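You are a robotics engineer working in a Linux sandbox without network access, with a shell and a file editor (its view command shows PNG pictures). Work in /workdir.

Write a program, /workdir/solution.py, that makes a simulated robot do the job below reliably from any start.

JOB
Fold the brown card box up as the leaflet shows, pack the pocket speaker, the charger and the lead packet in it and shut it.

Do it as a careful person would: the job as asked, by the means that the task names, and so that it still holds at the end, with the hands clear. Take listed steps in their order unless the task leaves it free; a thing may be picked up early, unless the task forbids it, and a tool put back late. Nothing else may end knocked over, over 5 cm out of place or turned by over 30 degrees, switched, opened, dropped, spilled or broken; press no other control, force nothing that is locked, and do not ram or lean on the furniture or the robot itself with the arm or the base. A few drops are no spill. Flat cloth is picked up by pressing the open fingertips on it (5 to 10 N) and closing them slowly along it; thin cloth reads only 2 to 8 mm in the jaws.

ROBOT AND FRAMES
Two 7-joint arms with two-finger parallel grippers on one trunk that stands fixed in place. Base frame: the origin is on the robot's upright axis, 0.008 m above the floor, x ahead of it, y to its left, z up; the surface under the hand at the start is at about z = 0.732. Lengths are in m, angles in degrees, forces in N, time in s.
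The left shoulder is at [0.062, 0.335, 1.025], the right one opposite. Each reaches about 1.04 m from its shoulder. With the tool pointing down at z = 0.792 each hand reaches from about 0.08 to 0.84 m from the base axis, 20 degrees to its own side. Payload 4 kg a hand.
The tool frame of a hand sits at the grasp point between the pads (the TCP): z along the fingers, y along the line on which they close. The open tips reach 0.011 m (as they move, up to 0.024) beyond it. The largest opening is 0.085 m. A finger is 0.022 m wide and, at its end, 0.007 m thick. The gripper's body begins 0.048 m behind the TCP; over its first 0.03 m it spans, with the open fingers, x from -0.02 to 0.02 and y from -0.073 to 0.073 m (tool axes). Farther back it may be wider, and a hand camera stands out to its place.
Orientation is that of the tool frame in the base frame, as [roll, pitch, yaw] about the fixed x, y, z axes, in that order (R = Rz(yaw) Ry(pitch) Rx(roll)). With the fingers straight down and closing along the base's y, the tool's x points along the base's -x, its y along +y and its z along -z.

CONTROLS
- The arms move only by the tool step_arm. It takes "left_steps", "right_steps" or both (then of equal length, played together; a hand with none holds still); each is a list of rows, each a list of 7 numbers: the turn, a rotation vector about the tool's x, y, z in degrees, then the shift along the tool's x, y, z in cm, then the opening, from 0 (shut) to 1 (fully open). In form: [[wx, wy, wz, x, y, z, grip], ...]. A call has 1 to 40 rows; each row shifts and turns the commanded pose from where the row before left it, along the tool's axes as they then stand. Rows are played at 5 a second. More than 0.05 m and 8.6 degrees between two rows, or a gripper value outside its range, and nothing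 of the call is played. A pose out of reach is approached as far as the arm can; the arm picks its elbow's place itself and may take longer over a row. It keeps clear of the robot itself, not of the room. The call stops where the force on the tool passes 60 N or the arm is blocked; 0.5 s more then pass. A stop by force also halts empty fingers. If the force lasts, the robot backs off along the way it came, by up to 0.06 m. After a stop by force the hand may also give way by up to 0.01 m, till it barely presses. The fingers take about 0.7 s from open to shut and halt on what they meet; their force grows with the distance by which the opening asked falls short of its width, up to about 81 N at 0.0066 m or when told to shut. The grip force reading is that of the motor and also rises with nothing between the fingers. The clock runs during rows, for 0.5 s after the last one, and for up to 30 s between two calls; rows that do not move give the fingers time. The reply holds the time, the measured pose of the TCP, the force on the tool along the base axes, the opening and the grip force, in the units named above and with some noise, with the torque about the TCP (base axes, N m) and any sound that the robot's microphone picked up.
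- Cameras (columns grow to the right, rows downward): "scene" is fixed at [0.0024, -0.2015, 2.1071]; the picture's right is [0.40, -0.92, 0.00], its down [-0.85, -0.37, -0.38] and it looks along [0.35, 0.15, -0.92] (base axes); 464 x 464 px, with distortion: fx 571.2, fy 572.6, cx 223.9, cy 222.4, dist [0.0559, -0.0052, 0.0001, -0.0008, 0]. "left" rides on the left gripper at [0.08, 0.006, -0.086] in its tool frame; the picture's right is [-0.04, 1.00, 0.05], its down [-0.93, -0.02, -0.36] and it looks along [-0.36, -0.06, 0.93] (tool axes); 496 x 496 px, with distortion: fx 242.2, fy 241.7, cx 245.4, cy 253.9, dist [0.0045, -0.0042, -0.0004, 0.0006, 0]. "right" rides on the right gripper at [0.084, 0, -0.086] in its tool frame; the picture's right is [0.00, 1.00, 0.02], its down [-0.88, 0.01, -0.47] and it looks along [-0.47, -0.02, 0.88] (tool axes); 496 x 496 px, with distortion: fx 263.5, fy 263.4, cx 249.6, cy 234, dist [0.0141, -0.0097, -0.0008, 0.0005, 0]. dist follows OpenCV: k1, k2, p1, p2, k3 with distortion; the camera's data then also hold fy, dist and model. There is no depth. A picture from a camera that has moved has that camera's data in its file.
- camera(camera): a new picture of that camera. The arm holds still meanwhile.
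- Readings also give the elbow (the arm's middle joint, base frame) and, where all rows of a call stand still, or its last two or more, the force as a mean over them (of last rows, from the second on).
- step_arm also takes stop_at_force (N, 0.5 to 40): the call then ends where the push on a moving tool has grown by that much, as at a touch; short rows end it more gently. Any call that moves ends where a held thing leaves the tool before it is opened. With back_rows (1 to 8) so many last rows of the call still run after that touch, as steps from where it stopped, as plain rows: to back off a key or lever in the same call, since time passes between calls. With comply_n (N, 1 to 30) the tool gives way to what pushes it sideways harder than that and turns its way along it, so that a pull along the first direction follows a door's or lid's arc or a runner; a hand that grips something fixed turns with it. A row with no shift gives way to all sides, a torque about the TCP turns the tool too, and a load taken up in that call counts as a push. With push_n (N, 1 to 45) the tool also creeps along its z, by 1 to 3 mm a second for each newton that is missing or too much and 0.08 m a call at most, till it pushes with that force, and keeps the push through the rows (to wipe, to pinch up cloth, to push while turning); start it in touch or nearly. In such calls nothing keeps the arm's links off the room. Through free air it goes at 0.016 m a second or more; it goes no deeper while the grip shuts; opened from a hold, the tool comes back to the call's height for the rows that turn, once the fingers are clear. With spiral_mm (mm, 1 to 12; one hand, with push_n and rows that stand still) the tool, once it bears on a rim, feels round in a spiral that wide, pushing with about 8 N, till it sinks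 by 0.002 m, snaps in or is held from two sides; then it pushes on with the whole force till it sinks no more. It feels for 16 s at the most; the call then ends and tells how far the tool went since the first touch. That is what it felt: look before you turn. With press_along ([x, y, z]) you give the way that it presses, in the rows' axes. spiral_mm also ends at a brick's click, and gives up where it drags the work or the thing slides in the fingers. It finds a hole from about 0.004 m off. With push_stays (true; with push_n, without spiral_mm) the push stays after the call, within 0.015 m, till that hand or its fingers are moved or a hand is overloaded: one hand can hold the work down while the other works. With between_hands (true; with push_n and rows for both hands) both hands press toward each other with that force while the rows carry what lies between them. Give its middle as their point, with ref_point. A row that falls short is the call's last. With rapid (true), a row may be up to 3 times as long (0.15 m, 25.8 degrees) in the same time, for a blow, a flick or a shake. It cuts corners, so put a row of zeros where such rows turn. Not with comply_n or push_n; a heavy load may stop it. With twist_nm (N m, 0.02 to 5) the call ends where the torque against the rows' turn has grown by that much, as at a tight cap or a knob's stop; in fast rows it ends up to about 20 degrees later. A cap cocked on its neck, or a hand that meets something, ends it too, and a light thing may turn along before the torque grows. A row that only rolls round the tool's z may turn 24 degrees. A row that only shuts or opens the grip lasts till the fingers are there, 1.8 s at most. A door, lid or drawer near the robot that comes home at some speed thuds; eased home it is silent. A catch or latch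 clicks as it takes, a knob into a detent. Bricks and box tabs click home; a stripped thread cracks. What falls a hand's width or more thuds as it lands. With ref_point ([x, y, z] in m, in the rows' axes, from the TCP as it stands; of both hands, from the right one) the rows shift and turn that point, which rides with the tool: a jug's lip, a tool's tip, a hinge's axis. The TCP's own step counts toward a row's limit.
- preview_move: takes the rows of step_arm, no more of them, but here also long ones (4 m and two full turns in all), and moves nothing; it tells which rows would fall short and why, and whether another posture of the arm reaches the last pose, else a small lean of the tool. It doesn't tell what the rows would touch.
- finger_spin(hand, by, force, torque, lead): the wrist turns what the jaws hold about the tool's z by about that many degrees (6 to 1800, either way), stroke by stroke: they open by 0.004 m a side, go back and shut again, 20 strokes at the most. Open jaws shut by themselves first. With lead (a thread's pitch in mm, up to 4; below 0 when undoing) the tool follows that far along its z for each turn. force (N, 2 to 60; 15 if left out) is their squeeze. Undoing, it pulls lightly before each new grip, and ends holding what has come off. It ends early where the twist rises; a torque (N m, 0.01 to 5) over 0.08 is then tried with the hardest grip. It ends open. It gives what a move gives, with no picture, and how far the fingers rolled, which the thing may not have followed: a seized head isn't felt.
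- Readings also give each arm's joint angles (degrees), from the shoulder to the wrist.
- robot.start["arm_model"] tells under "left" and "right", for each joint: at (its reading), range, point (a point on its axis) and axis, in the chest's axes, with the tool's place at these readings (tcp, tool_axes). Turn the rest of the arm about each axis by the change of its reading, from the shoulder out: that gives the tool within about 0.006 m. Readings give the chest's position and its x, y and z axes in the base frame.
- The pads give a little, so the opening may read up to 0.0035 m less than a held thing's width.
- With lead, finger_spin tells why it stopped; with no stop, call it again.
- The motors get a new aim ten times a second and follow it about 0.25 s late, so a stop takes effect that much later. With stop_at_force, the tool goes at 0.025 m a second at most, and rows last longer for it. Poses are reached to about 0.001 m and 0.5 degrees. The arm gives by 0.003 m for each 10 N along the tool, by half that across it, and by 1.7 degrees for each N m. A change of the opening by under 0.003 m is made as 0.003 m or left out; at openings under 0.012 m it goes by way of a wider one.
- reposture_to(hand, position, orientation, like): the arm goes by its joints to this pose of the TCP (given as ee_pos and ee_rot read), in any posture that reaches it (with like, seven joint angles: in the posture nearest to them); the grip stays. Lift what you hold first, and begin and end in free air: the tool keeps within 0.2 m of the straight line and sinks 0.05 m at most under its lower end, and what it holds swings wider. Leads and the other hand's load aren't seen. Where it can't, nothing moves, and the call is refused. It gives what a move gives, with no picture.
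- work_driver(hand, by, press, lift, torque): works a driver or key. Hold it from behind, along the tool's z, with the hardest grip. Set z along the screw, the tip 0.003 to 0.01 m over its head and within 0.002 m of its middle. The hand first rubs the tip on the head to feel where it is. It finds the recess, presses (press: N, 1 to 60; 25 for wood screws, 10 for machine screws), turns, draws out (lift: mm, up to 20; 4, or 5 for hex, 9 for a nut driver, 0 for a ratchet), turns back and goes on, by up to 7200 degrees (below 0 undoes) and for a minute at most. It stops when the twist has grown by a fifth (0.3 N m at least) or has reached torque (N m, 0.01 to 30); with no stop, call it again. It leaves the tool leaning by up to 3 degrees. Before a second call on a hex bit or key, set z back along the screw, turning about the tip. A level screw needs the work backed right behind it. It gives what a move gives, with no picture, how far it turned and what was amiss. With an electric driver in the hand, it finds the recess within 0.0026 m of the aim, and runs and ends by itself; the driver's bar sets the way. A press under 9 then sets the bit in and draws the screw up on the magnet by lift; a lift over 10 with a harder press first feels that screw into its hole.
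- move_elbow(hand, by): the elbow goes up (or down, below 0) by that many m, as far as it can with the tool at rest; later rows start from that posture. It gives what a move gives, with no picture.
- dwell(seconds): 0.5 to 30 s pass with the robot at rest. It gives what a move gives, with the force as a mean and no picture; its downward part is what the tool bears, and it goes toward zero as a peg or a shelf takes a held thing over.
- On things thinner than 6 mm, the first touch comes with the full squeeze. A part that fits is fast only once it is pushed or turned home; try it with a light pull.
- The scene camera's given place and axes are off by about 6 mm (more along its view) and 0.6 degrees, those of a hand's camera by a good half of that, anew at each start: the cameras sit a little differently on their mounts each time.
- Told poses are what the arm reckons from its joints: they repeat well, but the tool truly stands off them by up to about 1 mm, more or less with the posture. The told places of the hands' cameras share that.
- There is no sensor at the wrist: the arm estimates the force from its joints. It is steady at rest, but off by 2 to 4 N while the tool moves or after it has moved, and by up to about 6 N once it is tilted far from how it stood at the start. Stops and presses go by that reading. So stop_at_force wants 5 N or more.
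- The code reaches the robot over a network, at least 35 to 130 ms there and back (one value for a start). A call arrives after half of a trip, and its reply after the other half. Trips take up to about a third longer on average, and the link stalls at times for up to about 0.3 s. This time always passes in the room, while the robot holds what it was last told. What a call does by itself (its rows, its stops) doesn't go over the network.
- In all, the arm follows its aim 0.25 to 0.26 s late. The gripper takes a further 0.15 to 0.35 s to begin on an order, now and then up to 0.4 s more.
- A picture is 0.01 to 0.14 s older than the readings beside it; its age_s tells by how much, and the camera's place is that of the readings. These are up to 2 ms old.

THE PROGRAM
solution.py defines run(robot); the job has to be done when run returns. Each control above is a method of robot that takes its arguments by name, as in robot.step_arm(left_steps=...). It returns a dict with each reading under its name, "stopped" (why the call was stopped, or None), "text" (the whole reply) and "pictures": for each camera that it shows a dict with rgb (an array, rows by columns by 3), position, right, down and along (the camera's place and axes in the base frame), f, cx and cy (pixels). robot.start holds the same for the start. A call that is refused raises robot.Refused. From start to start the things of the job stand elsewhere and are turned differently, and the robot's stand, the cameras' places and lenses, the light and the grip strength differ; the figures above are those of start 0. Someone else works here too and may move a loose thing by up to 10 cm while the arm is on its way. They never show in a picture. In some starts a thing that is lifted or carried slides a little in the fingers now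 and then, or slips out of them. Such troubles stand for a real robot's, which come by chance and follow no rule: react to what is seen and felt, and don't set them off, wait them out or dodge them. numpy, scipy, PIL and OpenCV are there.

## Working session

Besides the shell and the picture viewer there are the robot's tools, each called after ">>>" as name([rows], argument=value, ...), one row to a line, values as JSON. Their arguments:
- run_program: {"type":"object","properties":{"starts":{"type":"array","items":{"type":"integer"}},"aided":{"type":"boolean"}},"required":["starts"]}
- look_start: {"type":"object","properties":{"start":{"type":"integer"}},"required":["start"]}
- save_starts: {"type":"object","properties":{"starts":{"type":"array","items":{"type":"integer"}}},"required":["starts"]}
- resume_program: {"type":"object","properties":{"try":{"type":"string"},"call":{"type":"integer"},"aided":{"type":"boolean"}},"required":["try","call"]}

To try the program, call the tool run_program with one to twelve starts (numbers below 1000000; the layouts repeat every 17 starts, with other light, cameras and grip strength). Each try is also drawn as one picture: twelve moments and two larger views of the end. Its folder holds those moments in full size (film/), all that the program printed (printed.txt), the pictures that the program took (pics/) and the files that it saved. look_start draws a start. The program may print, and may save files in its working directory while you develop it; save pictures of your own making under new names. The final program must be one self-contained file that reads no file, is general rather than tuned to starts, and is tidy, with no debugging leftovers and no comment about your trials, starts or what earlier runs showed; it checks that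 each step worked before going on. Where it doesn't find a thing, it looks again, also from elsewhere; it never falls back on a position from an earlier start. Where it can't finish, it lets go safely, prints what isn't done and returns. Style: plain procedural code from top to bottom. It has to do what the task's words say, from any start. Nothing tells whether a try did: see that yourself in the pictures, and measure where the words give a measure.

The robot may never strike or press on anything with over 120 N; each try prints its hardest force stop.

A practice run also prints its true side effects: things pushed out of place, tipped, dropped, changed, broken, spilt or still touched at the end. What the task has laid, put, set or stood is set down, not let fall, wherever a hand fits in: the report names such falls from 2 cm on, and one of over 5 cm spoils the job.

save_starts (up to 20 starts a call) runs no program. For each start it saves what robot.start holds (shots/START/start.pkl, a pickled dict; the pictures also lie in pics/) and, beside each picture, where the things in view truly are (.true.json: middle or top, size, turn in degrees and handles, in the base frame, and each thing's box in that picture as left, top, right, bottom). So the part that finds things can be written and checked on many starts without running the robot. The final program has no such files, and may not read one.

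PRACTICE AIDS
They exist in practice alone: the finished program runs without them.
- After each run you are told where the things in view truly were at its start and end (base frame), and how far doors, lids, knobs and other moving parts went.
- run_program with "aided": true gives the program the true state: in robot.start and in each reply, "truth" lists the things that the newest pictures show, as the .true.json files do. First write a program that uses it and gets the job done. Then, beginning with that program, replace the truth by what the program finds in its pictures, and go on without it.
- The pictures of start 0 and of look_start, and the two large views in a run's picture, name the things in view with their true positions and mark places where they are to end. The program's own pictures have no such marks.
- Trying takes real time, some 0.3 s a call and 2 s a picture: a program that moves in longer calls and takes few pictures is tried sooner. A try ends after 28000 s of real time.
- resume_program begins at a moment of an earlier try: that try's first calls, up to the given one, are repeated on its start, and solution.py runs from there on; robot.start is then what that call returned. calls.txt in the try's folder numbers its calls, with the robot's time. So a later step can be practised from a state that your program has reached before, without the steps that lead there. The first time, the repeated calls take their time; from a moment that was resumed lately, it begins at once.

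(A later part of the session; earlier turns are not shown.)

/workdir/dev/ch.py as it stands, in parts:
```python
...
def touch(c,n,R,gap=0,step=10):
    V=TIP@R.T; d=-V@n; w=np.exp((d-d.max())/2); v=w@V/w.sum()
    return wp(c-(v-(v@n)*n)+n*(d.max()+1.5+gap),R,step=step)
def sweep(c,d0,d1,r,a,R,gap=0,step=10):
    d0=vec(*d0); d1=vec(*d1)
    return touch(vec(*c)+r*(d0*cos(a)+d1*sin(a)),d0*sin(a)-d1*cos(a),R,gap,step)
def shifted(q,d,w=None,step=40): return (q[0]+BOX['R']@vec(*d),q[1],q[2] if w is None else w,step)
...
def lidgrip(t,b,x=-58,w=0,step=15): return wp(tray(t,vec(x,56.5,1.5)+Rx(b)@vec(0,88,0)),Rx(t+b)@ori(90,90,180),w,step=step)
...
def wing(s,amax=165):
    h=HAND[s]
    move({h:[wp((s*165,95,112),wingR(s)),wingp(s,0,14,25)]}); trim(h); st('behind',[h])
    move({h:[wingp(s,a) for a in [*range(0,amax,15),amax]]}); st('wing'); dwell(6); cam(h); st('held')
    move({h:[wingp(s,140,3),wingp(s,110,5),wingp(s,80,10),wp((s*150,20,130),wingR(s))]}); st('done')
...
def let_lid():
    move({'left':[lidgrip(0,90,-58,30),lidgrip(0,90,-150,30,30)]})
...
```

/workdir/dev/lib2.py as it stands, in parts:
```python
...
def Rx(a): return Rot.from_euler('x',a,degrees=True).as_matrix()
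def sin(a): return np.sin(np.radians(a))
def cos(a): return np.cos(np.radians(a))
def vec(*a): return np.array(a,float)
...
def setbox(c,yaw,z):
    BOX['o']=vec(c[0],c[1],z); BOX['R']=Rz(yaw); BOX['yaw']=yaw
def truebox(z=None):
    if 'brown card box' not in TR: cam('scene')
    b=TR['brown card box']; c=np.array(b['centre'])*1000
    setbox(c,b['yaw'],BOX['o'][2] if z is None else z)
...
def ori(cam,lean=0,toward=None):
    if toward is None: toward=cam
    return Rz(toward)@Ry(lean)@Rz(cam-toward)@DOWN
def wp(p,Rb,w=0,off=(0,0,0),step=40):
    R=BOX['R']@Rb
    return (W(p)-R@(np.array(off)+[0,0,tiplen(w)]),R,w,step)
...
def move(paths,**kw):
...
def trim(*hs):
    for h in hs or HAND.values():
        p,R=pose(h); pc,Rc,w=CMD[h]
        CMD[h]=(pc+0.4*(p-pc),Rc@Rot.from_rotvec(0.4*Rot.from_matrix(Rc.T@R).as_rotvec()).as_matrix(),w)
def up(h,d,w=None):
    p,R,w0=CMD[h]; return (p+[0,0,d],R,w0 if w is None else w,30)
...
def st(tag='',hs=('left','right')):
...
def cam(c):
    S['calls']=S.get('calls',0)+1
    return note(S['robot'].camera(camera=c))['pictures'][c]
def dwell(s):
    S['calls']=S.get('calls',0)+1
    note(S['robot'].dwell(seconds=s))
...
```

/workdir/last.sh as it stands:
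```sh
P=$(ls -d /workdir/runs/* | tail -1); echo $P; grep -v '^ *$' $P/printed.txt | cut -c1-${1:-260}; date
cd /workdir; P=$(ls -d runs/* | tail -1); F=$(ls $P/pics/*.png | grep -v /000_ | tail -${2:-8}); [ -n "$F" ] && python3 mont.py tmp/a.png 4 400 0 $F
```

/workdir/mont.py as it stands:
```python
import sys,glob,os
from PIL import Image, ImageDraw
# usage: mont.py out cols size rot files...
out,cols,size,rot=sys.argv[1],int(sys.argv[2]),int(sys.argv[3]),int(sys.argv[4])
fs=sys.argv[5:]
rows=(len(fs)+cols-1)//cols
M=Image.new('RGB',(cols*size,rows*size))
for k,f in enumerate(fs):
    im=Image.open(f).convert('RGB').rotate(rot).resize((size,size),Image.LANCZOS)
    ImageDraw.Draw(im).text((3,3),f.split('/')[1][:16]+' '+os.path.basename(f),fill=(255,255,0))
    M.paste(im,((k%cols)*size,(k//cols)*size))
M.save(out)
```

```bash
cd /workdir; bash last.sh 260 8; tail -5 runs/024_start1/calls.txt | cut -c1-200
```

```text
/workdir/runs/025_start1
  5  280.7 press      L[-4.9 192.2 87.2] e[-0.0 0.4 -0.9] F[-1.2 -3.6 0.0] w0.0/63 R[87.3 -46.1 46.5] e[0.6 -0.7 -7.4] F[1.7 -3.6 21.8] w0.0/67 | RS89 LFE90 RBE90 FW89 WT81 IW98 BW44 LID1 RW89 LW88 FL104 box[0.0 0.0 1.3] -89.0 t0
  6  283.6 upright    L[-5.0 70.1 132.1] e[0.0 1.0 -0.6] F[-1.1 0.9 -1.2] w0.0/62 R[87.3 -46.0 46.5] e[0.6 -0.8 -7.4] F[1.8 -3.5 21.8] w0.0/68 | RS89 RBE90 LBE90 FW89 WT81 IW98 BW86 LID6 RW89 LW88 FL104 box[0.0 0.0 2.3] -88.0 t0
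  7  285.8 lid        L[3.3 12.2 113.4] e[0.1 0.7 -0.9] F[-1.2 1.0 0.8] w0.0/62 R[87.4 -45.8 46.4] e[0.5 -1.0 -7.3] F[1.5 -3.3 21.3] w0.0/68 | RS89 RBE90 LBE90 FW89 WT81 IW98 BW91 LID37 RW89 LW88 FL104 box[-2.1 -2.9 2.3] -86.0 t0
  9  287.2 lid        L[4.6 -11.2 94.2] e[0.2 0.7 -0.8] F[-1.7 -0.6 1.1] w0.0/62 R[87.0 -45.6 46.5] e[0.9 -1.2 -7.4] F[0.9 -3.0 21.2] w0.0/68 | RS89 LFE90 RBE90 FW89 WT81 IW98 BW91 LID58 RW89 LW88 FL104 box[-3.2 -4.9 1.3] -85.0 t0
 11  288.4 lid        L[5.1 -21.4 78.9] e[-0.1 1.0 -0.5] F[-0.0 -0.7 0.8] w0.0/62 R[87.0 -45.6 46.5] e[0.9 -1.2 -7.4] F[0.7 -2.8 21.1] w0.0/68 | RS89 LFE90 RBE90 FW89 WT81 IW98 BW91 LID70 RW89 LW88 FL104 box[-3.2 -4.9 1.3] -85.0 t0
 13  290.2 off        L[4.8 -20.3 79.2] e[0.2 -0.1 -0.8] F[0.2 -0.5 1.3] w0.0/62 R[129.3 -50.0 89.7] e[0.7 -0.0 0.3] F[1.2 -0.6 3.0] w0.0/62 | RS89 LS91 LFE90 FW89 WT81 IW98 BW90 LID70 RW89 LW88 FL104 box[-3.2 -5.9 1.3] -85.0 t0
 14  291.2 lid        L[4.8 -27.2 61.7] e[0.2 -0.1 -0.6] F[-0.6 0.4 3.1] w0.0/62 R[129.1 -49.8 89.2] e[0.9 -0.3 0.8] F[1.3 -0.7 2.8] w0.0/62 | RS89 LS91 LFE90 FW89 WT81 IW98 BW91 LID83 RW89 LW88 FL103 box[-3.3 -7.9 1.3] -85.0 t0
 16  292.2 lid        L[5.4 -29.4 52.8] e[-0.3 -0.1 -1.0] F[-0.3 -0.8 2.1] w0.0/68 R[129.1 -49.8 89.2] e[0.9 -0.3 0.8] F[1.2 -0.7 2.9] w0.0/62 | RS89 LS91 LFE90 FW89 WT81 IW98 BW91 LID89 RW89 LW88 FL103 box[-3.3 -9.9 1.3] -85.0 t0
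 19  295.8 home       L[5.1 -29.4 48.6] e[0.0 -0.1 -0.8] F[-0.7 -1.1 5.0] w0.0/63 R[129.1 -49.8 89.2] e[0.9 -0.3 0.8] F[1.2 -0.7 2.9] w0.0/62 | RS89 LS91 LFE90 FW89 WT81 IW98 BW90 LID92 RW89 LW88 FL103 box[-3.3 -9.9 1.3] -85.0 t0
   >> ['heard: thud, thud']
 22  300.6 free       L[5.6 -29.6 132.1] e[-0.6 0.0 -0.3] F[-2.3 -1.1 0.9] w0.0/62 R[129.1 -49.8 89.2] e[0.9 -0.3 0.8] F[1.3 -0.7 2.8] w0.0/62 |  box[393.0 309.5 -738.7] -93.0 t0
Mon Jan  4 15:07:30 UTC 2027
128 266.9 s step_arm
129 268.8 s step_arm
130 271.4 s dwell
131 271.4 s camera
132 271.5 s camera
```

View /workdir/tmp/a.png

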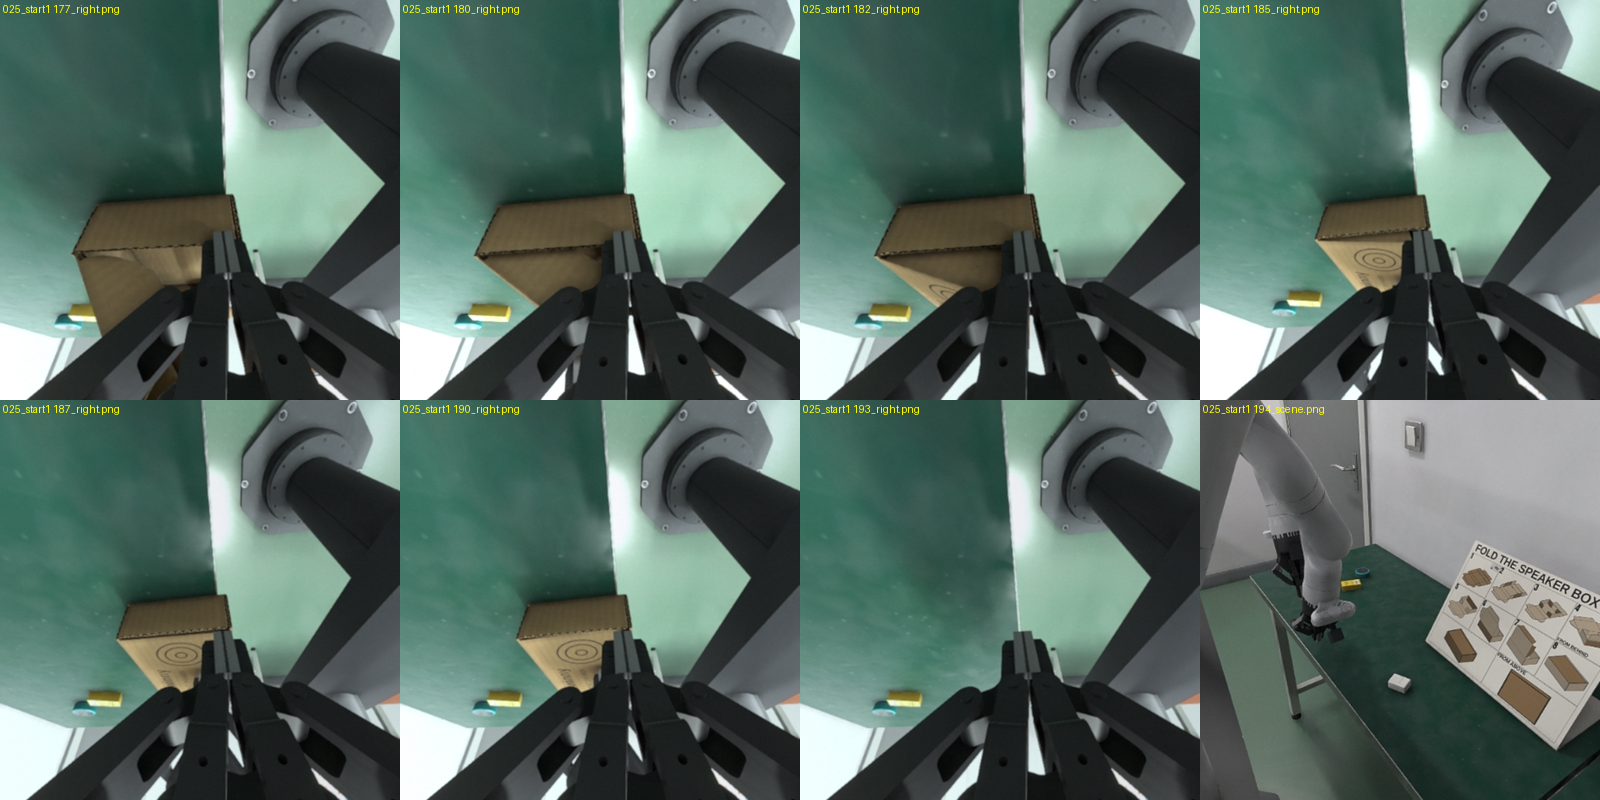

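```bash
cd /workdir; cat dev/lib2.py dev/ch.py > solution.py; cat >> solution.py <<'E'
def main():
    setbox((477,12),-87,748.7); cam('scene'); truebox()
    for k in range(6):
        move({'left':[up('left',-2.5)]}); dwell(1); st('press',['left'])
    cam('right')
    for k in range(7):
        move({'left':[up('left',5)]}); dwell(0.5); st('lift',['left'])
    cam('right')
E
```

```text
(no output)
```

>>> resume_program(try="025_start1", call=152, aided=true)

```text
start 1: the program ran to its end; ended at 323 s after 29 calls; force stops 0; side effects: speaker box lid is still touched; picture: runs/026_start1/film.png
truly, at the start (base frame, m): brown card box middle [0.501, -0.023, 0.75], turned -72.0 degrees; pocket speaker middle [0.687, 0.281, 0.759], turned -144.0 degrees; brown card box inside top [0.503, -0.022, 0.752], turned -72.0 degrees; charger middle [0.509, -0.279, 0.759], turned -149.0 degrees; lead packet middle [0.613, 0.22, 0.759], turned 75.0 degrees; brown card box right front ear middle [0.457, -0.152, 0.75], turned to -0.0 degrees (shut 90.0, open 0.0); brown card box right side middle [0.535, -0.127, 0.75], turned to 0.0 degrees (shut 90.0, open 0.0); brown card box right back ear middle [0.609, -0.102, 0.75], turned to 0.0 degrees (shut 90.0, open 0.0); brown card box front wall middle [0.426, -0.047, 0.75], turned to -0.0 degrees (shut 90.0, open 0.0); brown card box wall top middle [0.401, -0.055, 0.75], turned to -0.0 degrees (shut 90.0, open 0.0); brown card box inner wall middle [0.377, -0.063, 0.75], turned to -0.0 degrees (shut 90.0, open 0.0); brown card box back wall middle [0.576, 0.001, 0.75], turned to -0.0 degrees (shut 90.0, open 0.0); brown card box right lid wing middle [0.679, -0.068, 0.75], turned to 0.0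 degrees (shut 90.0, open 0.0); leaflet middle [0.766, -0.371, 0.882], turned -87.0 degrees; brown card box lid middle [0.647, 0.024, 0.75], turned to -0.0 degrees (shut 90.0, open 0.0); brown card box left back ear middle [0.542, 0.105, 0.75], turned to 0.0 degrees (shut 90.0, open 0.0)
truly, at the end (base frame, m): brown card box middle [0.407, 0.015, 0.75], turned -85.0 degrees; pocket speaker middle [0.687, 0.281, 0.759], turned -144.0 degrees; brown card box inside top [0.408, 0.015, 0.752], turned -85.0 degrees; charger middle [0.509, -0.279, 0.759], turned -149.0 degrees; lead packet middle [0.613, 0.22, 0.759], turned 75.0 degrees; brown card box lid middle [0.416, 0.016, 0.805], turned to 82.7 degrees (shut 90.0, open 0.0); brown card box lid flap middle [0.366, 0.011, 0.797], turned to 103.3 degrees (shut 90.0, open 0.0); brown card box wall top middle [0.353, 0.01, 0.796], turned to 81.3 degrees (shut 90.0, open 0.0); brown card box inner wall middle [0.357, 0.01, 0.774], turned to 97.7 degrees (shut 90.0, open 0.0); brown card box front wall middle [0.35, 0.01, 0.773], turned to 89.4 degrees (shut 90.0, open 0.0); brown card box left lid wing middle [0.402, 0.098, 0.79], turned to 88.2 degrees (shut 90.0, open 0.0); brown card box right lid wing middle [0.418, -0.066, 0.79], turned to 89.1 degrees (shut 90.0, open 0.0); brown card box back wall middle [0.465, 0.021, 0.773], turned to 86.1 degrees (shut 90.0, open 0.0); brown card box left side middle [0.399, 0.101, 0.773], turned to 90.6 degrees (shut 90.0, open 0.0); brown card box right side middle [0.415, -0.071, 0.773], turned to 89.7 degrees (shut 90.0, open 0.0); brown card box left back ear middle [0.454, 0.081, 0.773], turned to 89.9 degrees (shut 90.0, open 0.0)
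truly, parts that move: brown card box right front ear turns from 90 (shut) to 0 (open) degrees: -0 at the start, -0 to -0 on the way, -0 at the end; brown card box right side turns from 90 (shut) to 0 (open) degrees: 0 at the start, 0 to 89.7 on the way, 89.7 at the end; brown card box right back ear turns from 90 (shut) to 0 (open) degrees: 0 at the start, 0 to 90.4 on the way, 90.4 at the end; brown card box front wall turns from 90 (shut) to 0 (open) degrees: -0 at the start, -0 to 89.4 on the way, 89.4 at the end; brown card box wall top turns from 90 (shut) to 0 (open) degrees: -0 at the start, -0 to 81.3 on the way, 81.3 at the end; brown card box inner wall turns from 90 (shut) to 0 (open) degrees: -0 at the start, -0 to 97.7 on the way, 97.7 at the end; brown card box back wall turns from 90 (shut) to 0 (open) degrees: -0 at the start, -0 to 90.6 on the way, 86.1 at the end; brown card box right lid wing turns from 90 (shut) to 0 (open) degrees: 0 at the start, 0 to 89.1 on the way, 89.1 at the end
```

```bash
cd /workdir; bash last.sh 260 8
```

```text
/workdir/runs/026_start1
  3  298.2 press      L[7.6 -19.9 46.3] e[-0.0 -0.2 -0.3] F[-2.4 -0.8 5.1] w0.0/62 | RS90 LS91 LBE90 FW89 WT81 IW98 BW90 LID94 RW89 LW88 FL103 box[0.0 0.0 1.3] -85.0 t0
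  5  300.6 press      L[7.6 -19.8 46.1] e[-0.0 -0.3 -2.6] F[-3.1 -1.5 9.0] w0.0/67 | RS90 LS91 LBE90 FW89 WT81 IW98 BW90 LID94 RW89 LW88 FL104 box[0.0 0.0 1.3] -85.0 t0
  7  302.9 press      L[7.7 -19.8 45.8] e[-0.1 -0.3 -4.8] F[-3.9 -2.4 13.1] w0.0/68 | RS90 LS91 LBE90 FW89 WT81 IW98 BW90 LID94 RW89 LW88 FL104 box[0.0 0.0 1.3] -85.0 t0
  9  305.2 press      L[7.7 -19.7 45.5] e[-0.1 -0.3 -7.0] F[-3.8 -2.6 15.7] w0.0/68 | RS90 LS91 LBE90 FW89 WT81 IW98 BW91 LID94 RW89 LW88 FL105 box[0.0 0.0 1.3] -85.0 t0
 11  307.6 press      L[7.7 -19.6 45.3] e[-0.1 -0.4 -9.3] F[-4.5 -3.2 19.9] w0.0/68 | RS90 LS91 LBE90 FW89 WT81 IW98 BW90 LID94 RW89 LW88 FL106 box[0.0 0.0 1.3] -85.0 t0
 13  309.9 press      L[7.9 -19.5 45.3] e[-0.2 -0.5 -11.7] F[-5.8 -4.2 26.6] w0.0/68 | RS90 LS91 LBE90 FW89 WT81 IW98 BW90 LID94 RW89 LW88 FL106 box[0.0 0.0 1.3] -85.0 t0
 16  311.8 lift       L[8.0 -19.4 45.3] e[-0.4 -0.6 -6.8] F[-4.1 -2.6 16.4] w0.0/68 | RS90 LS91 LBE90 FW89 WT81 IW98 BW90 LID94 RW89 LW88 FL106 box[0.0 0.0 1.3] -85.0 t0
 18  313.6 lift       L[8.0 -19.4 45.7] e[-0.4 -0.7 -2.2] F[-2.2 -0.8 6.3] w0.0/68 | RS90 LS91 LBE90 FW89 WT81 IW98 BW90 LID94 RW89 LW88 FL106 box[0.0 0.0 1.3] -85.0 t0
 20  315.4 lift       L[7.0 -20.4 48.5] e[0.5 0.3 0.0] F[-1.0 -1.7 1.2] w0.0/62 | RS90 LS91 LBE90 FW89 WT81 IW98 BW90 LID93 RW89 LW88 FL103 box[0.0 0.0 1.3] -85.0 t0
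 22  317.2 lift       L[6.9 -19.9 54.0] e[0.7 -0.2 -0.5] F[-1.8 -2.4 -0.5] w0.0/63 | RS90 LS91 LBE90 FW89 WT81 IW98 BW89 LID90 RW89 LW88 FL103 box[-0.1 -1.0 1.3] -85.0 t0
 24  319.1 lift       L[6.8 -19.9 58.4] e[0.8 -0.3 0.1] F[-1.0 -0.9 -0.5] w0.0/62 | RS90 LS91 LBE90 FW89 WT81 IW98 BW88 LID87 RW89 LW88 FL103 box[-0.1 -1.0 1.3] -85.0 t0
 26  321.0 lift       L[6.7 -19.9 63.6] e[0.9 -0.2 -0.1] F[-0.1 -1.6 -0.6] w0.0/62 | RS90 LS91 LBE90 FW89 WT81 IW98 BW86 LID85 RW89 LW88 FL103 box[-0.2 -2.0 1.3] -85.0 t0
 28  322.8 lift       L[6.6 -19.9 67.8] e[1.0 -0.2 0.7] F[-1.7 -1.5 -2.3] w0.0/62 | RS90 LS91 LBE90 FW89 WT81 IW98 BW86 LID83 RW89 LW88 FL103 box[-0.3 -3.0 1.3] -85.0 t0
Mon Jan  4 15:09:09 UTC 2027
```

```bash
cd /workdir
cat >> dev/ch.py <<'E'
def top_grip():
    q=lambda z,w,step=30: wp((35,56.5,z),ori(0),w,step=step)
    move({'right':[wp((140,40,210),ori(50,15,0),40),q(215,40),q(127,40),q(127,0)]}); dwell(0.5); st('top grip')
def wgrip(b,w=0,back=0,step=20):
    R=Rx(b-90)@ori(90,28,-90)
    return wp(vec(-83,56.5,1.5)+Rx(b)@vec(0,106,22),R,w,(0,0,back),step)
def flap2(amax=158):
    move({'left':[wp((-140,10,180),ori(90,30,-135),36),wgrip(90,36,55,30),wgrip(90,36),wgrip(90)]}); dwell(0.5); st('wing grip'); cam('left')
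    R=ori(90,15,0)
    f=lambda a,gap=0,step=10: sweep((25,56.5,149.7),(0,0,1),(0,-1,0),28,a,R,gap,step)
    move({'right':[wp((35,56.5,127),ori(0),40),wp((35,56.5,205),ori(0),40),wp((30,85,205),R,0),f(0,10,20)]}); trim('right'); st('behind')
    move({'right':[f(a) for a in [*range(0,amax,15),amax]]}); st('flap'); dwell(6); st('held'); cam('left')
    move({'right':[f(130,3),f(100,5),f(75,10),wp((90,20,210),R)]}); st('done')
    move({'left':[wgrip(b) for b in range(90,44,-9)]}); st('laid back')
    move({'left':[wgrip(45,36),shifted(wgrip(45,36),(0,0,70))]}); cam('left'); st('free')
E
cat dev/lib2.py dev/ch.py > solution.py; cat >> solution.py <<'E'
def main():
    setbox((477,12),-87,748.7); CMD['left']=lidgrip(0,90)[:3]
    top_grip(); let_lid(); wing(-1); flap2()
E
```

```text
(no output)
```

>>> resume_program(try="024_start1", call=115, aided=true)

```text
start 1: the program ran to its end; ended at 284 s after 19 calls; force stops 0; side effects: none; picture: runs/027_start1/film.png
truly, at the start (base frame, m): brown card box middle [0.501, -0.023, 0.75], turned -72.0 degrees; pocket speaker middle [0.687, 0.281, 0.759], turned -144.0 degrees; brown card box inside top [0.503, -0.022, 0.752], turned -72.0 degrees; charger middle [0.509, -0.279, 0.759], turned -149.0 degrees; lead packet middle [0.613, 0.22, 0.759], turned 75.0 degrees; brown card box right front ear middle [0.457, -0.152, 0.75], turned to -0.0 degrees (shut 90.0, open 0.0); brown card box right side middle [0.535, -0.127, 0.75], turned to 0.0 degrees (shut 90.0, open 0.0); brown card box right back ear middle [0.609, -0.102, 0.75], turned to 0.0 degrees (shut 90.0, open 0.0); brown card box front wall middle [0.426, -0.047, 0.75], turned to -0.0 degrees (shut 90.0, open 0.0); brown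 card box wall top middle [0.401, -0.055, 0.75], turned to -0.0 degrees (shut 90.0, open 0.0); brown card box inner wall middle [0.377, -0.063, 0.75], turned to -0.0 degrees (shut 90.0, open 0.0); brown card box back wall middle [0.576, 0.001, 0.75], turned to -0.0 degrees (shut 90.0, open 0.0); brown card box right lid wing middle [0.679, -0.068, 0.75], turned to 0.0 degrees (shut 90.0, open 0.0); leaflet middle [0.766, -0.371, 0.882], turned -87.0 degrees; brown card box lid middle [0.647, 0.024, 0.75], turned to -0.0 degrees (shut 90.0, open 0.0); brown card box left back ear middle [0.542, 0.105, 0.75], turned to 0.0 degrees (shut 90.0, open 0.0)
truly, at the end (base frame, m): brown card box middle [0.479, 0.011, 0.75], turned -85.0 degrees; pocket speaker middle [0.687, 0.281, 0.759], turned -144.0 degrees; brown card box inside top [0.48, 0.011, 0.752], turned -85.0 degrees; charger middle [0.509, -0.279, 0.759], turned -149.0 degrees; lead packet middle [0.613, 0.22, 0.759], turned 75.0 degrees; brown card box left lid wing middle [0.589, 0.104, 0.83], turned to 87.2 degrees (shut 90.0, open 0.0); brown card box lid flap middle [0.658, 0.026, 0.862], turned to -6.9 degrees (shut 90.0, open 0.0); brown card box lid middle [0.605, 0.022, 0.816], turned to -0.1 degrees (shut 90.0, open 0.0); brown card box left back ear middle [0.526, 0.076, 0.773], turned to 90.2 degrees (shut 90.0, open 0.0); brown card box right lid wing middle [0.603, -0.061, 0.83], turned to 89.1 degrees (shut 90.0, open 0.0); brown card box back wall middle [0.552, 0.017, 0.766], turned to 43.0 degrees (shut 90.0, open 0.0); brown card box left side middle [0.471, 0.097, 0.773], turned to 90.7 degrees (shut 90.0, open 0.0); brown card box right side middle [0.486, -0.075, 0.773], turned to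 88.8 degrees (shut 90.0, open 0.0); brown card box right back ear middle [0.537, -0.046, 0.773], turned to 90.3 degrees (shut 90.0, open 0.0); brown card box wall top middle [0.425, 0.007, 0.796], turned to 81.3 degrees (shut 90.0, open 0.0); brown card box right front ear middle [0.43, -0.051, 0.774], turned to 89.6 degrees (shut 90.0, open 0.0)
truly, parts that move: brown card box right front ear turns from 90 (shut) to 0 (open) degrees: -0 at the start, -0 to 89.6 on the way, 89.6 at the end; brown card box right side turns from 90 (shut) to 0 (open) degrees: 0 at the start, 0 to 88.8 on the way, 88.8 at the end; brown card box right back ear turns from 90 (shut) to 0 (open) degrees: 0 at the start, 0 to 90.6 on the way, 90.3 at the end; brown card box front wall turns from 90 (shut) to 0 (open) degrees: -0 at the start, -0 to 90 on the way, 89.4 at the end; brown card box wall top turns from 90 (shut) to 0 (open) degrees: -0 at the start, -0 to 81.3 on the way, 81.3 at the end; brown card box inner wall turns from 90 (shut) to 0 (open) degrees: -0 at the start, -0 to 99.6 on the way, 97.7 at the end; brown card box back wall turns from 90 (shut) to 0 (open) degrees: -0 at the start, -0.6 to 87.5 on the way, 43 at the end; brown card box right lid wing turns from 90 (shut) to 0 (open) degrees: 0 at the start, -0.5 to 152.2 on the way, 89.1 at the end
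```

```bash
cd /workdir; bash last.sh 260 8
```

```text
/workdir/runs/027_start1
  2  239.9 top grip   L[-57.4 56.7 89.7] e[-0.5 -0.1 -0.2] F[-2.9 -0.6 2.4] w2.9/73 R[35.3 56.7 126.9] e[-0.5 -0.2 0.0] F[-0.7 0.6 0.8] w2.9/72 | RS89 LS91 LFE90 RBE90 LBE90 WT81 BW81 LID8 RW89 box[-0.4 -7.0 2.3] -87.0 t0
  4  245.6 behind     L[-107.2 83.9 112.7] e[-0.3 0.0 0.3] F[-2.4 0.3 2.0] w0.0/62 | RS89 LS91 RBE90 LBE90 WT81 IW98 BW81 LID8 RW89 box[-0.4 -7.0 2.3] -87.0 t0
  5  249.0 wing       L[-55.1 35.5 108.1] e[0.8 1.0 0.3] F[-2.1 -3.6 0.5] w0.0/62 R[37.5 58.3 127.8] e[-2.5 -1.8 -0.9] F[1.8 1.1 0.9] w2.9/72 | LS91 LFE90 RBE90 LBE90 WT81 IW98 BW80 LID10 RW89 LW157 box[2.7 -6.1 3.3] -87.0 t1
  7  255.5 held       L[-54.7 35.6 108.4] e[0.5 0.9 0.1] F[-2.0 -3.4 0.8] w0.0/63 R[37.2 58.1 127.8] e[-2.2 -1.6 -0.9] F[1.4 1.0 0.8] w2.9/73 | RS89 LS91 RBE90 LBE90 WT81 IW98 BW80 LID10 RW89 LW157 box[2.7 -6.1 3.3] -87.0 t1
  8  258.3 done       L[-149.8 20.5 129.5] e[-0.2 -0.5 0.6] F[0.2 -1.2 1.5] w0.0/62 R[34.9 56.5 127.6] e[-0.1 -0.1 -0.7] F[-0.5 0.3 0.2] w2.9/72 | RS89 LS91 RBE90 LBE90 WT81 IW98 BW80 LID9 RW89 LW92 box[-0.4 -8.0 2.3] -87.0 t1
 10  263.8 wing grip  L[-83.1 35.2 107.0] e[0.1 -0.7 0.3] F[-1.3 0.2 0.4] w3.2/72 R[35.0 56.5 127.7] e[-0.2 -0.1 -0.8] F[0.3 -0.0 2.1] w2.9/72 | RS89 LS91 RBE90 LBE90 WT81 IW98 BW81 LID8 RW89 LW90 box[-0.4 -8.0 2.3] -87.0 t1
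 12  267.6 behind     L[-83.0 35.0 107.1] e[-0.0 -0.6 0.2] F[-1.4 -0.9 0.8] w2.9/72 R[24.2 78.7 175.7] e[0.1 0.1 0.0] F[-0.3 -1.1 3.1] w0.0/62 | LS91 LFE90 LBE90 FW89 WT81 IW98 BW81 LID8 RW89 LW90 box[-0.4 -8.0 2.3] -86.0 t1
 13  271.0 flap       L[-85.2 35.9 105.8] e[2.0 -1.5 1.5] F[-3.9 1.2 -0.1] w2.9/73 R[25.5 35.3 134.7] e[-3.0 -2.3 -10.9] F[6.0 -4.2 20.0] w0.0/63 | LS91 LFE90 RBE90 LBE90 WT81 IW98 BW79 LID10 RW89 LW115 FL-20 box[-39.0 -38.0 1.3] -112.0 t0
 14  277.5 held       L[-86.0 35.2 105.8] e[2.8 -0.7 1.5] F[-5.3 -0.3 0.0] w3.2/72 R[25.4 36.8 134.1] e[-3.0 -3.9 -10.3] F[5.0 -1.7 19.8] w0.0/62 | LS91 LFE90 RBE90 LBE90 WT81 IW98 BW79 LID10 RW89 LW115 FL-23 box[-40.0 -38.0 1.3] -112.0 t0
 16  280.1 done       L[-82.8 34.8 107.2] e[-0.3 -0.3 0.1] F[-1.7 -1.5 0.3] w2.9/72 R[90.2 20.6 210.3] e[-0.3 -0.6 -0.3] F[-0.9 -0.7 3.1] w0.0/63 | LS91 RBE90 LBE90 FW89 WT81 IW98 BW80 LID9 RW89 LW117 FL-7 box[-39.1 -39.0 2.3] -114.0 t1
 17  282.9 laid back  L[-83.4 116.1 91.7] e[0.5 -0.4 0.3] F[-1.4 -2.1 -0.6] w2.9/72 R[90.1 20.4 210.5] e[-0.1 -0.5 -0.5] F[-0.7 -0.7 2.3] w0.0/62 | RS89 LS91 RBE90 LBE90 WT81 IW98 BW44 RW89 LW89 FL-7 box[0.0 0.0 2.3] -86.0 t0
 19  284.1 free       L[-82.9 116.2 161.2] e[-0.0 -0.5 0.8] F[-1.3 -1.8 -0.1] w35.8/0 R[90.1 20.4 210.4] e[-0.1 -0.5 -0.4] F[-0.8 -0.7 2.2] w0.0/62 | RS89 LS91 RFE90 RBE90 LBE90 WT81 BW43 RW89 LW87 FL-7 box[1.1 1.9 1.3] -85.0 t0
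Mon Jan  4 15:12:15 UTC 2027
```

View /workdir/tmp/a.png

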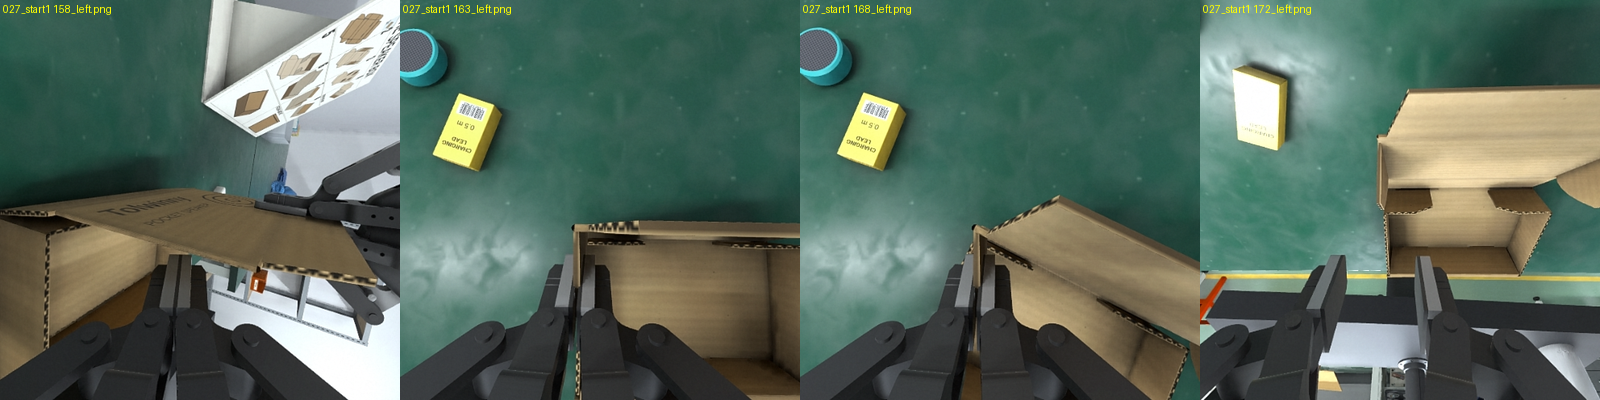

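```bash
cd /workdir; cat >> dev/ch.py <<'E'
def lg(b,x,y,w,step=8): return wp(vec(x,56.5,1.5)+Rx(b)@vec(0,110,y),Rx(b)@ori(90,90,180),w,step=step)
def wing_pinch():
    f=lambda x,d,w,step=8: lg(90,x,d-w/2,w,step)
    move({'left':[f(-125,26,50,40),f(-90,26,50,20)]}); trim('left'); st('before'); cam('left')
    move({'left':[f(-72,25,45),f(-62,20,36),f(-56,14,24,4),f(-54,6,9,4),lg(90,-54,1.5,0)]}); dwell(0.5); st('wing pinch'); cam('left')
def flap3(amax=158):
    R=ori(90,15,0)
    f=lambda a,gap=0,step=10: sweep((10,56.5,149.7),(0,0,1),(0,-1,0),28,a,R,gap,step)
    move({'right':[wp((35,56.5,127),ori(0),40),wp((35,56.5,205),ori(0),40),wp((30,85,205),R,0),f(0,10,20)]}); trim('right'); st('behind')
    move({'right':[f(a) for a in [*range(0,amax,15),amax]]}); st('flap'); dwell(6); st('held'); cam('left')
    move({'right':[f(130,3),f(100,5),f(75,10),wp((90,20,210),R)]}); st('done')
def lay_back():
    move({'left':[lg(b,-54,1.5,0,15) for b in range(90,44,-9)]}); st('laid back')
    move({'left':[lg(45,-54,15,50),lg(45,-80,20,60),lg(45,-130,20,60,30)]}); cam('left'); st('free')
E
cat dev/lib2.py dev/ch.py > solution.py; cat >> solution.py <<'E'
def main():
    setbox((477,12),-87,748.7); CMD['right']=wp((35,56.5,127),ori(0))[:3]
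    wing_pinch(); flap3(); lay_back()
E
```

```text
(no output)
```

>>> resume_program(try="027_start1", call=123, aided=true)

```text
start 1: the program ran to its end; ended at 287 s after 13 calls; force stops 0; side effects: none; picture: runs/028_start1/film.png
truly, at the start (base frame, m): brown card box middle [0.501, -0.023, 0.75], turned -72.0 degrees; pocket speaker middle [0.687, 0.281, 0.759], turned -144.0 degrees; brown card box inside top [0.503, -0.022, 0.752], turned -72.0 degrees; charger middle [0.509, -0.279, 0.759], turned -149.0 degrees; lead packet middle [0.613, 0.22, 0.759], turned 75.0 degrees; brown card box right front ear middle [0.457, -0.152, 0.75], turned to -0.0 degrees (shut 90.0, open 0.0); brown card box right side middle [0.535, -0.127, 0.75], turned to 0.0 degrees (shut 90.0, open 0.0); brown card box right back ear middle [0.609, -0.102, 0.75], turned to 0.0 degrees (shut 90.0, open 0.0); brown card box front wall middle [0.426, -0.047, 0.75], turned to -0.0 degrees (shut 90.0, open 0.0); brown card box wall top middle [0.401, -0.055, 0.75], turned to -0.0 degrees (shut 90.0, open 0.0); brown card box inner wall middle [0.377, -0.063, 0.75], turned to -0.0 degrees (shut 90.0, open 0.0); brown card box back wall middle [0.576, 0.001, 0.75], turned to -0.0 degrees (shut 90.0, open 0.0); brown card box right lid wing middle [0.679, -0.068, 0.75], turned to 0.0 degrees (shut 90.0, open 0.0); leaflet middle [0.766, -0.371, 0.882], turned -87.0 degrees; brown card box lid middle [0.647, 0.024, 0.75], turned to -0.0 degrees (shut 90.0, open 0.0); brown card box left back ear middle [0.542, 0.105, 0.75], turned to 0.0 degrees (shut 90.0, open 0.0)
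truly, at the end (base frame, m): brown card box middle [0.474, 0.002, 0.75], turned -87.0 degrees; pocket speaker middle [0.687, 0.281, 0.759], turned -144.0 degrees; brown card box inside top [0.476, 0.002, 0.752], turned -87.0 degrees; charger middle [0.509, -0.279, 0.759], turned -149.0 degrees; lead packet middle [0.613, 0.22, 0.759], turned 75.0 degrees; brown card box left lid wing middle [0.588, 0.085, 0.83], turned to 103.6 degrees (shut 90.0, open 0.0); brown card box left back ear middle [0.525, 0.065, 0.773], turned to 90.4 degrees (shut 90.0, open 0.0); brown card box left side middle [0.471, 0.088, 0.773], turned to 90.7 degrees (shut 90.0, open 0.0); brown card box lid middle [0.601, 0.008, 0.817], turned to 0.9 degrees (shut 90.0, open 0.0); brown card box lid flap middle [0.625, 0.009, 0.867], turned to 87.1 degrees (shut 90.0, open 0.0); brown card box right lid wing middle [0.595, -0.075, 0.831], turned to 89.1 degrees (shut 90.0, open 0.0); brown card box back wall middle [0.547, 0.005, 0.766], turned to 43.4 degrees (shut 90.0, open 0.0); brown card box right side middle [0.478, -0.085, 0.773], turned to 88.8 degrees (shut 90.0, open 0.0); brown card box right back ear middle [0.53, -0.057, 0.773], turned to 90.5 degrees (shut 90.0, open 0.0); brown card box wall top middle [0.421, 0.0, 0.796], turned to 81.3 degrees (shut 90.0, open 0.0); brown card box right front ear middle [0.424, -0.059, 0.774], turned to 89.6 degrees (shut 90.0, open 0.0)
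truly, parts that move: brown card box right front ear turns from 90 (shut) to 0 (open) degrees: -0 at the start, -0 to 89.6 on the way, 89.6 at the end; brown card box right side turns from 90 (shut) to 0 (open) degrees: 0 at the start, 0 to 88.8 on the way, 88.8 at the end; brown card box right back ear turns from 90 (shut) to 0 (open) degrees: 0 at the start, 0 to 90.6 on the way, 90.5 at the end; brown card box front wall turns from 90 (shut) to 0 (open) degrees: -0 at the start, -0 to 89.4 on the way, 89.4 at the end; brown card box wall top turns from 90 (shut) to 0 (open) degrees: -0 at the start, -0 to 81.3 on the way, 81.3 at the end; brown card box inner wall turns from 90 (shut) to 0 (open) degrees: -0 at the start, -0 to 97.7 on the way, 97.7 at the end; brown card box back wall turns from 90 (shut) to 0 (open) degrees: -0 at the start, -0 to 81.5 on the way, 43.4 at the end; brown card box right lid wing turns from 90 (shut) to 0 (open) degrees: 0 at the start, 0 to 89.1 on the way, 89.1 at the end
```

```bash
cd /workdir; bash last.sh 260 8; tail -1 runs/028*/calls.txt
```

```text
/workdir/runs/028_start1
  1  261.7 before     L[-89.4 55.5 111.8] e[-0.3 -0.0 -0.2] F[-2.9 0.6 1.3] w49.6/0 R[34.8 56.6 127.3] e[0.1 -0.3 -0.4] F[-0.9 0.2 0.3] w2.9/72 | RS89 LS91 RBE90 LBE90 WT81 IW98 BW81 LID9 RW89 LW92 box[-0.4 -8.0 2.3] -87.0 t0
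  4  265.5 wing pinch L[-54.7 55.5 112.2] e[0.9 -0.5 -0.7] F[-5.2 0.6 -0.4] w6.4/76 R[36.6 57.0 127.5] e[-1.6 -0.6 -0.6] F[4.0 0.5 0.7] w2.9/72 | RS89 LS91 RBE90 LBE90 WT81 IW98 BW81 LID9 RW89 LW172 box[1.6 -7.1 2.3] -87.0 t1
  6  269.4 behind     L[-53.9 55.7 112.2] e[0.1 -0.6 -0.7] F[-3.0 -0.7 0.1] w6.4/77 R[9.9 79.1 175.8] e[-0.3 -0.1 -0.0] F[-0.5 -0.4 3.8] w0.0/62 | LS91 RBE90 LBE90 FW89 WT81 IW98 BW81 LID8 RW89 LW172 box[2.7 -6.1 2.3] -86.0 t1
  7  273.0 flap       L[-53.4 56.7 111.7] e[-0.4 -1.5 -0.4] F[0.0 0.5 0.7] w6.4/76 R[6.6 31.5 125.7] e[1.1 1.4 -2.0] F[-1.2 -3.3 4.8] w0.0/62 | RS89 LS91 RBE90 LBE90 WT81 IW98 BW79 LID11 RW89 LW172 FL147 box[2.7 -6.1 1.3] -86.0 t0
  8  279.6 held       L[-53.3 56.2 111.9] e[-0.4 -1.0 -0.6] F[-1.7 1.6 -0.8] w6.4/78 R[7.0 31.7 125.4] e[0.8 1.2 -1.7] F[-0.5 -3.4 5.6] w0.0/62 | RS89 LS91 RBE90 LBE90 WT81 IW98 BW81 LID9 RW89 LW172 FL148 box[3.8 -4.2 1.3] -85.0 t0
 10  282.2 done       L[-53.5 55.5 112.6] e[-0.3 -0.4 -1.1] F[-0.7 -0.4 -0.3] w6.4/78 R[90.0 20.2 210.9] e[-0.1 -0.2 -0.9] F[-1.4 -0.5 0.3] w0.0/63 | LS91 RBE90 LBE90 FW89 WT81 IW98 BW81 LID8 RW89 LW172 FL87 box[3.7 -5.2 2.3] -86.0 t0
 11  284.9 laid back  L[-53.1 133.5 80.6] e[-0.7 -0.2 -0.1] F[0.6 -0.1 3.6] w6.4/77 R[90.0 20.6 210.1] e[-0.1 -0.6 -0.1] F[-0.6 0.3 2.4] w0.0/62 | RS89 LS91 RBE90 LBE90 WT81 IW98 BW44 LID1 RW89 LW172 FL87 box[5.0 -0.3 2.3] -86.0 t0
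 13  287.1 free       L[-130.7 120.4 94.0] e[0.5 -0.1 -0.6] F[-0.6 -2.4 -0.7] w60.8/0 R[89.9 20.7 210.0] e[-0.1 -0.7 0.0] F[-0.7 0.4 2.4] w0.0/62 | RS89 LS91 RBE90 LBE90 WT81 IW98 BW43 LID1 RW89 LW104 FL87 box[9.8 -3.5 1.3] -87.0 t0
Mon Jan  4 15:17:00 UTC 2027
136 287.1 s camera
```

```bash
cd /workdir; cat >> dev/ch.py <<'E'
def shut2():
    Rh=ori(0,22,0); R=ori(180,20,180); h='left'
    edge=lambda b,gap=0,z=0,step=14: wp((-5,56.5+148*cos(b)+14.5+gap,1.5+148*sin(b)-18+z),R,step=step)
    lid=lambda a,gap=0,step=12: sweep((-5,56.5,46.6),(0,0,1),(0,-1,0),np.interp(a,(10,50),(86,62)),a,R,gap,step)
    move({'right':[wp((88,-47,110),Rh),wp((88,-47,58),Rh)],h:[wp((-150,120,200),ori(130,20,180)),edge(44,15,70,40),edge(44,15,0,30)]}); trim(); cam('right')
    move({'right':[wp((88,-47,39),Rh,step=4)]}); st('press')
    move({h:[edge(b) for b in (44,55,65,75,85,90)]}); st('upright')
    move({h:[lid(a) for a in (10,20,30,40,50,60,67)]}); st('lid'); cam('right')
    Rg=Rx(20)@ori(0,45,0)
    g=lambda y,z=60,step=5: touch(vec(35,y,z),vec(0,-1,0),Rg,0,step)
    move({'right':[wp((95,-60,70),Rh,step=8),g(-75,step=20)]}); truebox(); st('off')
    for y in (-54,-48,-43):
        move({'right':[g(y)]}); st('guide')
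    cam('right')
    move({h:[lid(72),lid(77)]}); st('in'); cam('right')
    move({'right':[g(-70),shifted(g(-70),(90,20,30))]}); st('off')
    for a in (82,86,90,93):
        move({h:[lid(a)]}); st('lid')
    dwell(2); st('home'); cam('right')
    for k in range(4):
        move({'left':[up('left',5)]}); dwell(0.5); st('lift',['left'])
    cam('right')
E
cat dev/lib2.py dev/ch.py > solution.py; cat >> solution.py <<'E'
def main():
    setbox((477,12),-87,748.7); cam('scene'); truebox()
    shut2()
E
```

```text
(no output)
```

>>> resume_program(try="028_start1", call=136, aided=true)

```text
start 1: the program ran to its end; ended at 323 s after 30 calls; force stops 0; side effects: speaker box lid is still touched; picture: runs/029_start1/film.png
truly, at the start (base frame, m): brown card box middle [0.501, -0.023, 0.75], turned -72.0 degrees; pocket speaker middle [0.687, 0.281, 0.759], turned -144.0 degrees; brown card box inside top [0.503, -0.022, 0.752], turned -72.0 degrees; charger middle [0.509, -0.279, 0.759], turned -149.0 degrees; lead packet middle [0.613, 0.22, 0.759], turned 75.0 degrees; brown card box right front ear middle [0.457, -0.152, 0.75], turned to -0.0 degrees (shut 90.0, open 0.0); brown card box right side middle [0.535, -0.127, 0.75], turned to 0.0 degrees (shut 90.0, open 0.0); brown card box right back ear middle [0.609, -0.102, 0.75], turned to 0.0 degrees (shut 90.0, open 0.0); brown card box front wall middle [0.426, -0.047, 0.75], turned to -0.0 degrees (shut 90.0, open 0.0); brown card box wall top middle [0.401, -0.055, 0.75], turned to -0.0 degrees (shut 90.0, open 0.0); brown card box inner wall middle [0.377, -0.063, 0.75], turned to -0.0 degrees (shut 90.0, open 0.0); brown card box back wall middle [0.576, 0.001,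 0.75], turned to -0.0 degrees (shut 90.0, open 0.0); brown card box right lid wing middle [0.679, -0.068, 0.75], turned to 0.0 degrees (shut 90.0, open 0.0); leaflet middle [0.766, -0.371, 0.882], turned -87.0 degrees; brown card box lid middle [0.647, 0.024, 0.75], turned to -0.0 degrees (shut 90.0, open 0.0); brown card box left back ear middle [0.542, 0.105, 0.75], turned to 0.0 degrees (shut 90.0, open 0.0)
truly, at the end (base frame, m): brown card box middle [0.46, 0.001, 0.75], turned -87.0 degrees; pocket speaker middle [0.687, 0.281, 0.759], turned -144.0 degrees; brown card box inside top [0.462, 0.001, 0.752], turned -87.0 degrees; charger middle [0.509, -0.279, 0.759], turned -149.0 degrees; lead packet middle [0.613, 0.22, 0.759], turned 75.0 degrees; brown card box lid middle [0.468, 0.002, 0.813], turned to 69.4 degrees (shut 90.0, open 0.0); brown card box lid flap middle [0.416, -0.001, 0.813], turned to 96.9 degrees (shut 90.0, open 0.0); brown card box wall top middle [0.407, -0.002, 0.795], turned to 92.3 degrees (shut 90.0, open 0.0); brown card box back wall middle [0.517, 0.005, 0.773], turned to 90.6 degrees (shut 90.0, open 0.0); brown card box left lid wing middle [0.456, 0.079, 0.799], turned to 103.4 degrees (shut 90.0, open 0.0); brown card box inner wall middle [0.411, -0.002, 0.773], turned to 86.8 degrees (shut 90.0, open 0.0); brown card box front wall middle [0.404, -0.002, 0.773], turned to 89.3 degrees (shut 90.0, open 0.0); brown card box right lid wing middle [0.465, -0.081, 0.799], turned to 89.1 degrees (shut 90.0, open 0.0); brown card box left back ear middle [0.51, 0.065, 0.773], turned to 90.3 degrees (shut 90.0, open 0.0); brown card box right front ear middle [0.41, -0.06, 0.773], turned to 89.6 degrees (shut 90.0, open 0.0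); brown card box left side middle [0.455, 0.087, 0.773], turned to 90.6 degrees (shut 90.0, open 0.0)
truly, parts that move: brown card box right front ear turns from 90 (shut) to 0 (open) degrees: -0 at the start, -0 to 89.6 on the way, 89.6 at the end; brown card box right side turns from 90 (shut) to 0 (open) degrees: 0 at the start, 0 to 88.8 on the way, 88.8 at the end; brown card box right back ear turns from 90 (shut) to 0 (open) degrees: 0 at the start, 0 to 90.5 on the way, 90.5 at the end; brown card box front wall turns from 90 (shut) to 0 (open) degrees: -0 at the start, -0 to 89.4 on the way, 89.3 at the end; brown card box wall top turns from 90 (shut) to 0 (open) degrees: -0 at the start, -0 to 92.3 on the way, 92.3 at the end; brown card box inner wall turns from 90 (shut) to 0 (open) degrees: -0 at the start, -0 to 97.7 on the way, 86.8 at the end; brown card box back wall turns from 90 (shut) to 0 (open) degrees: -0 at the start, -0 to 90.6 on the way, 90.6 at the end; brown card box right lid wing turns from 90 (shut) to 0 (open) degrees: 0 at the start, 0 to 89.1 on the way, 89.1 at the end
```

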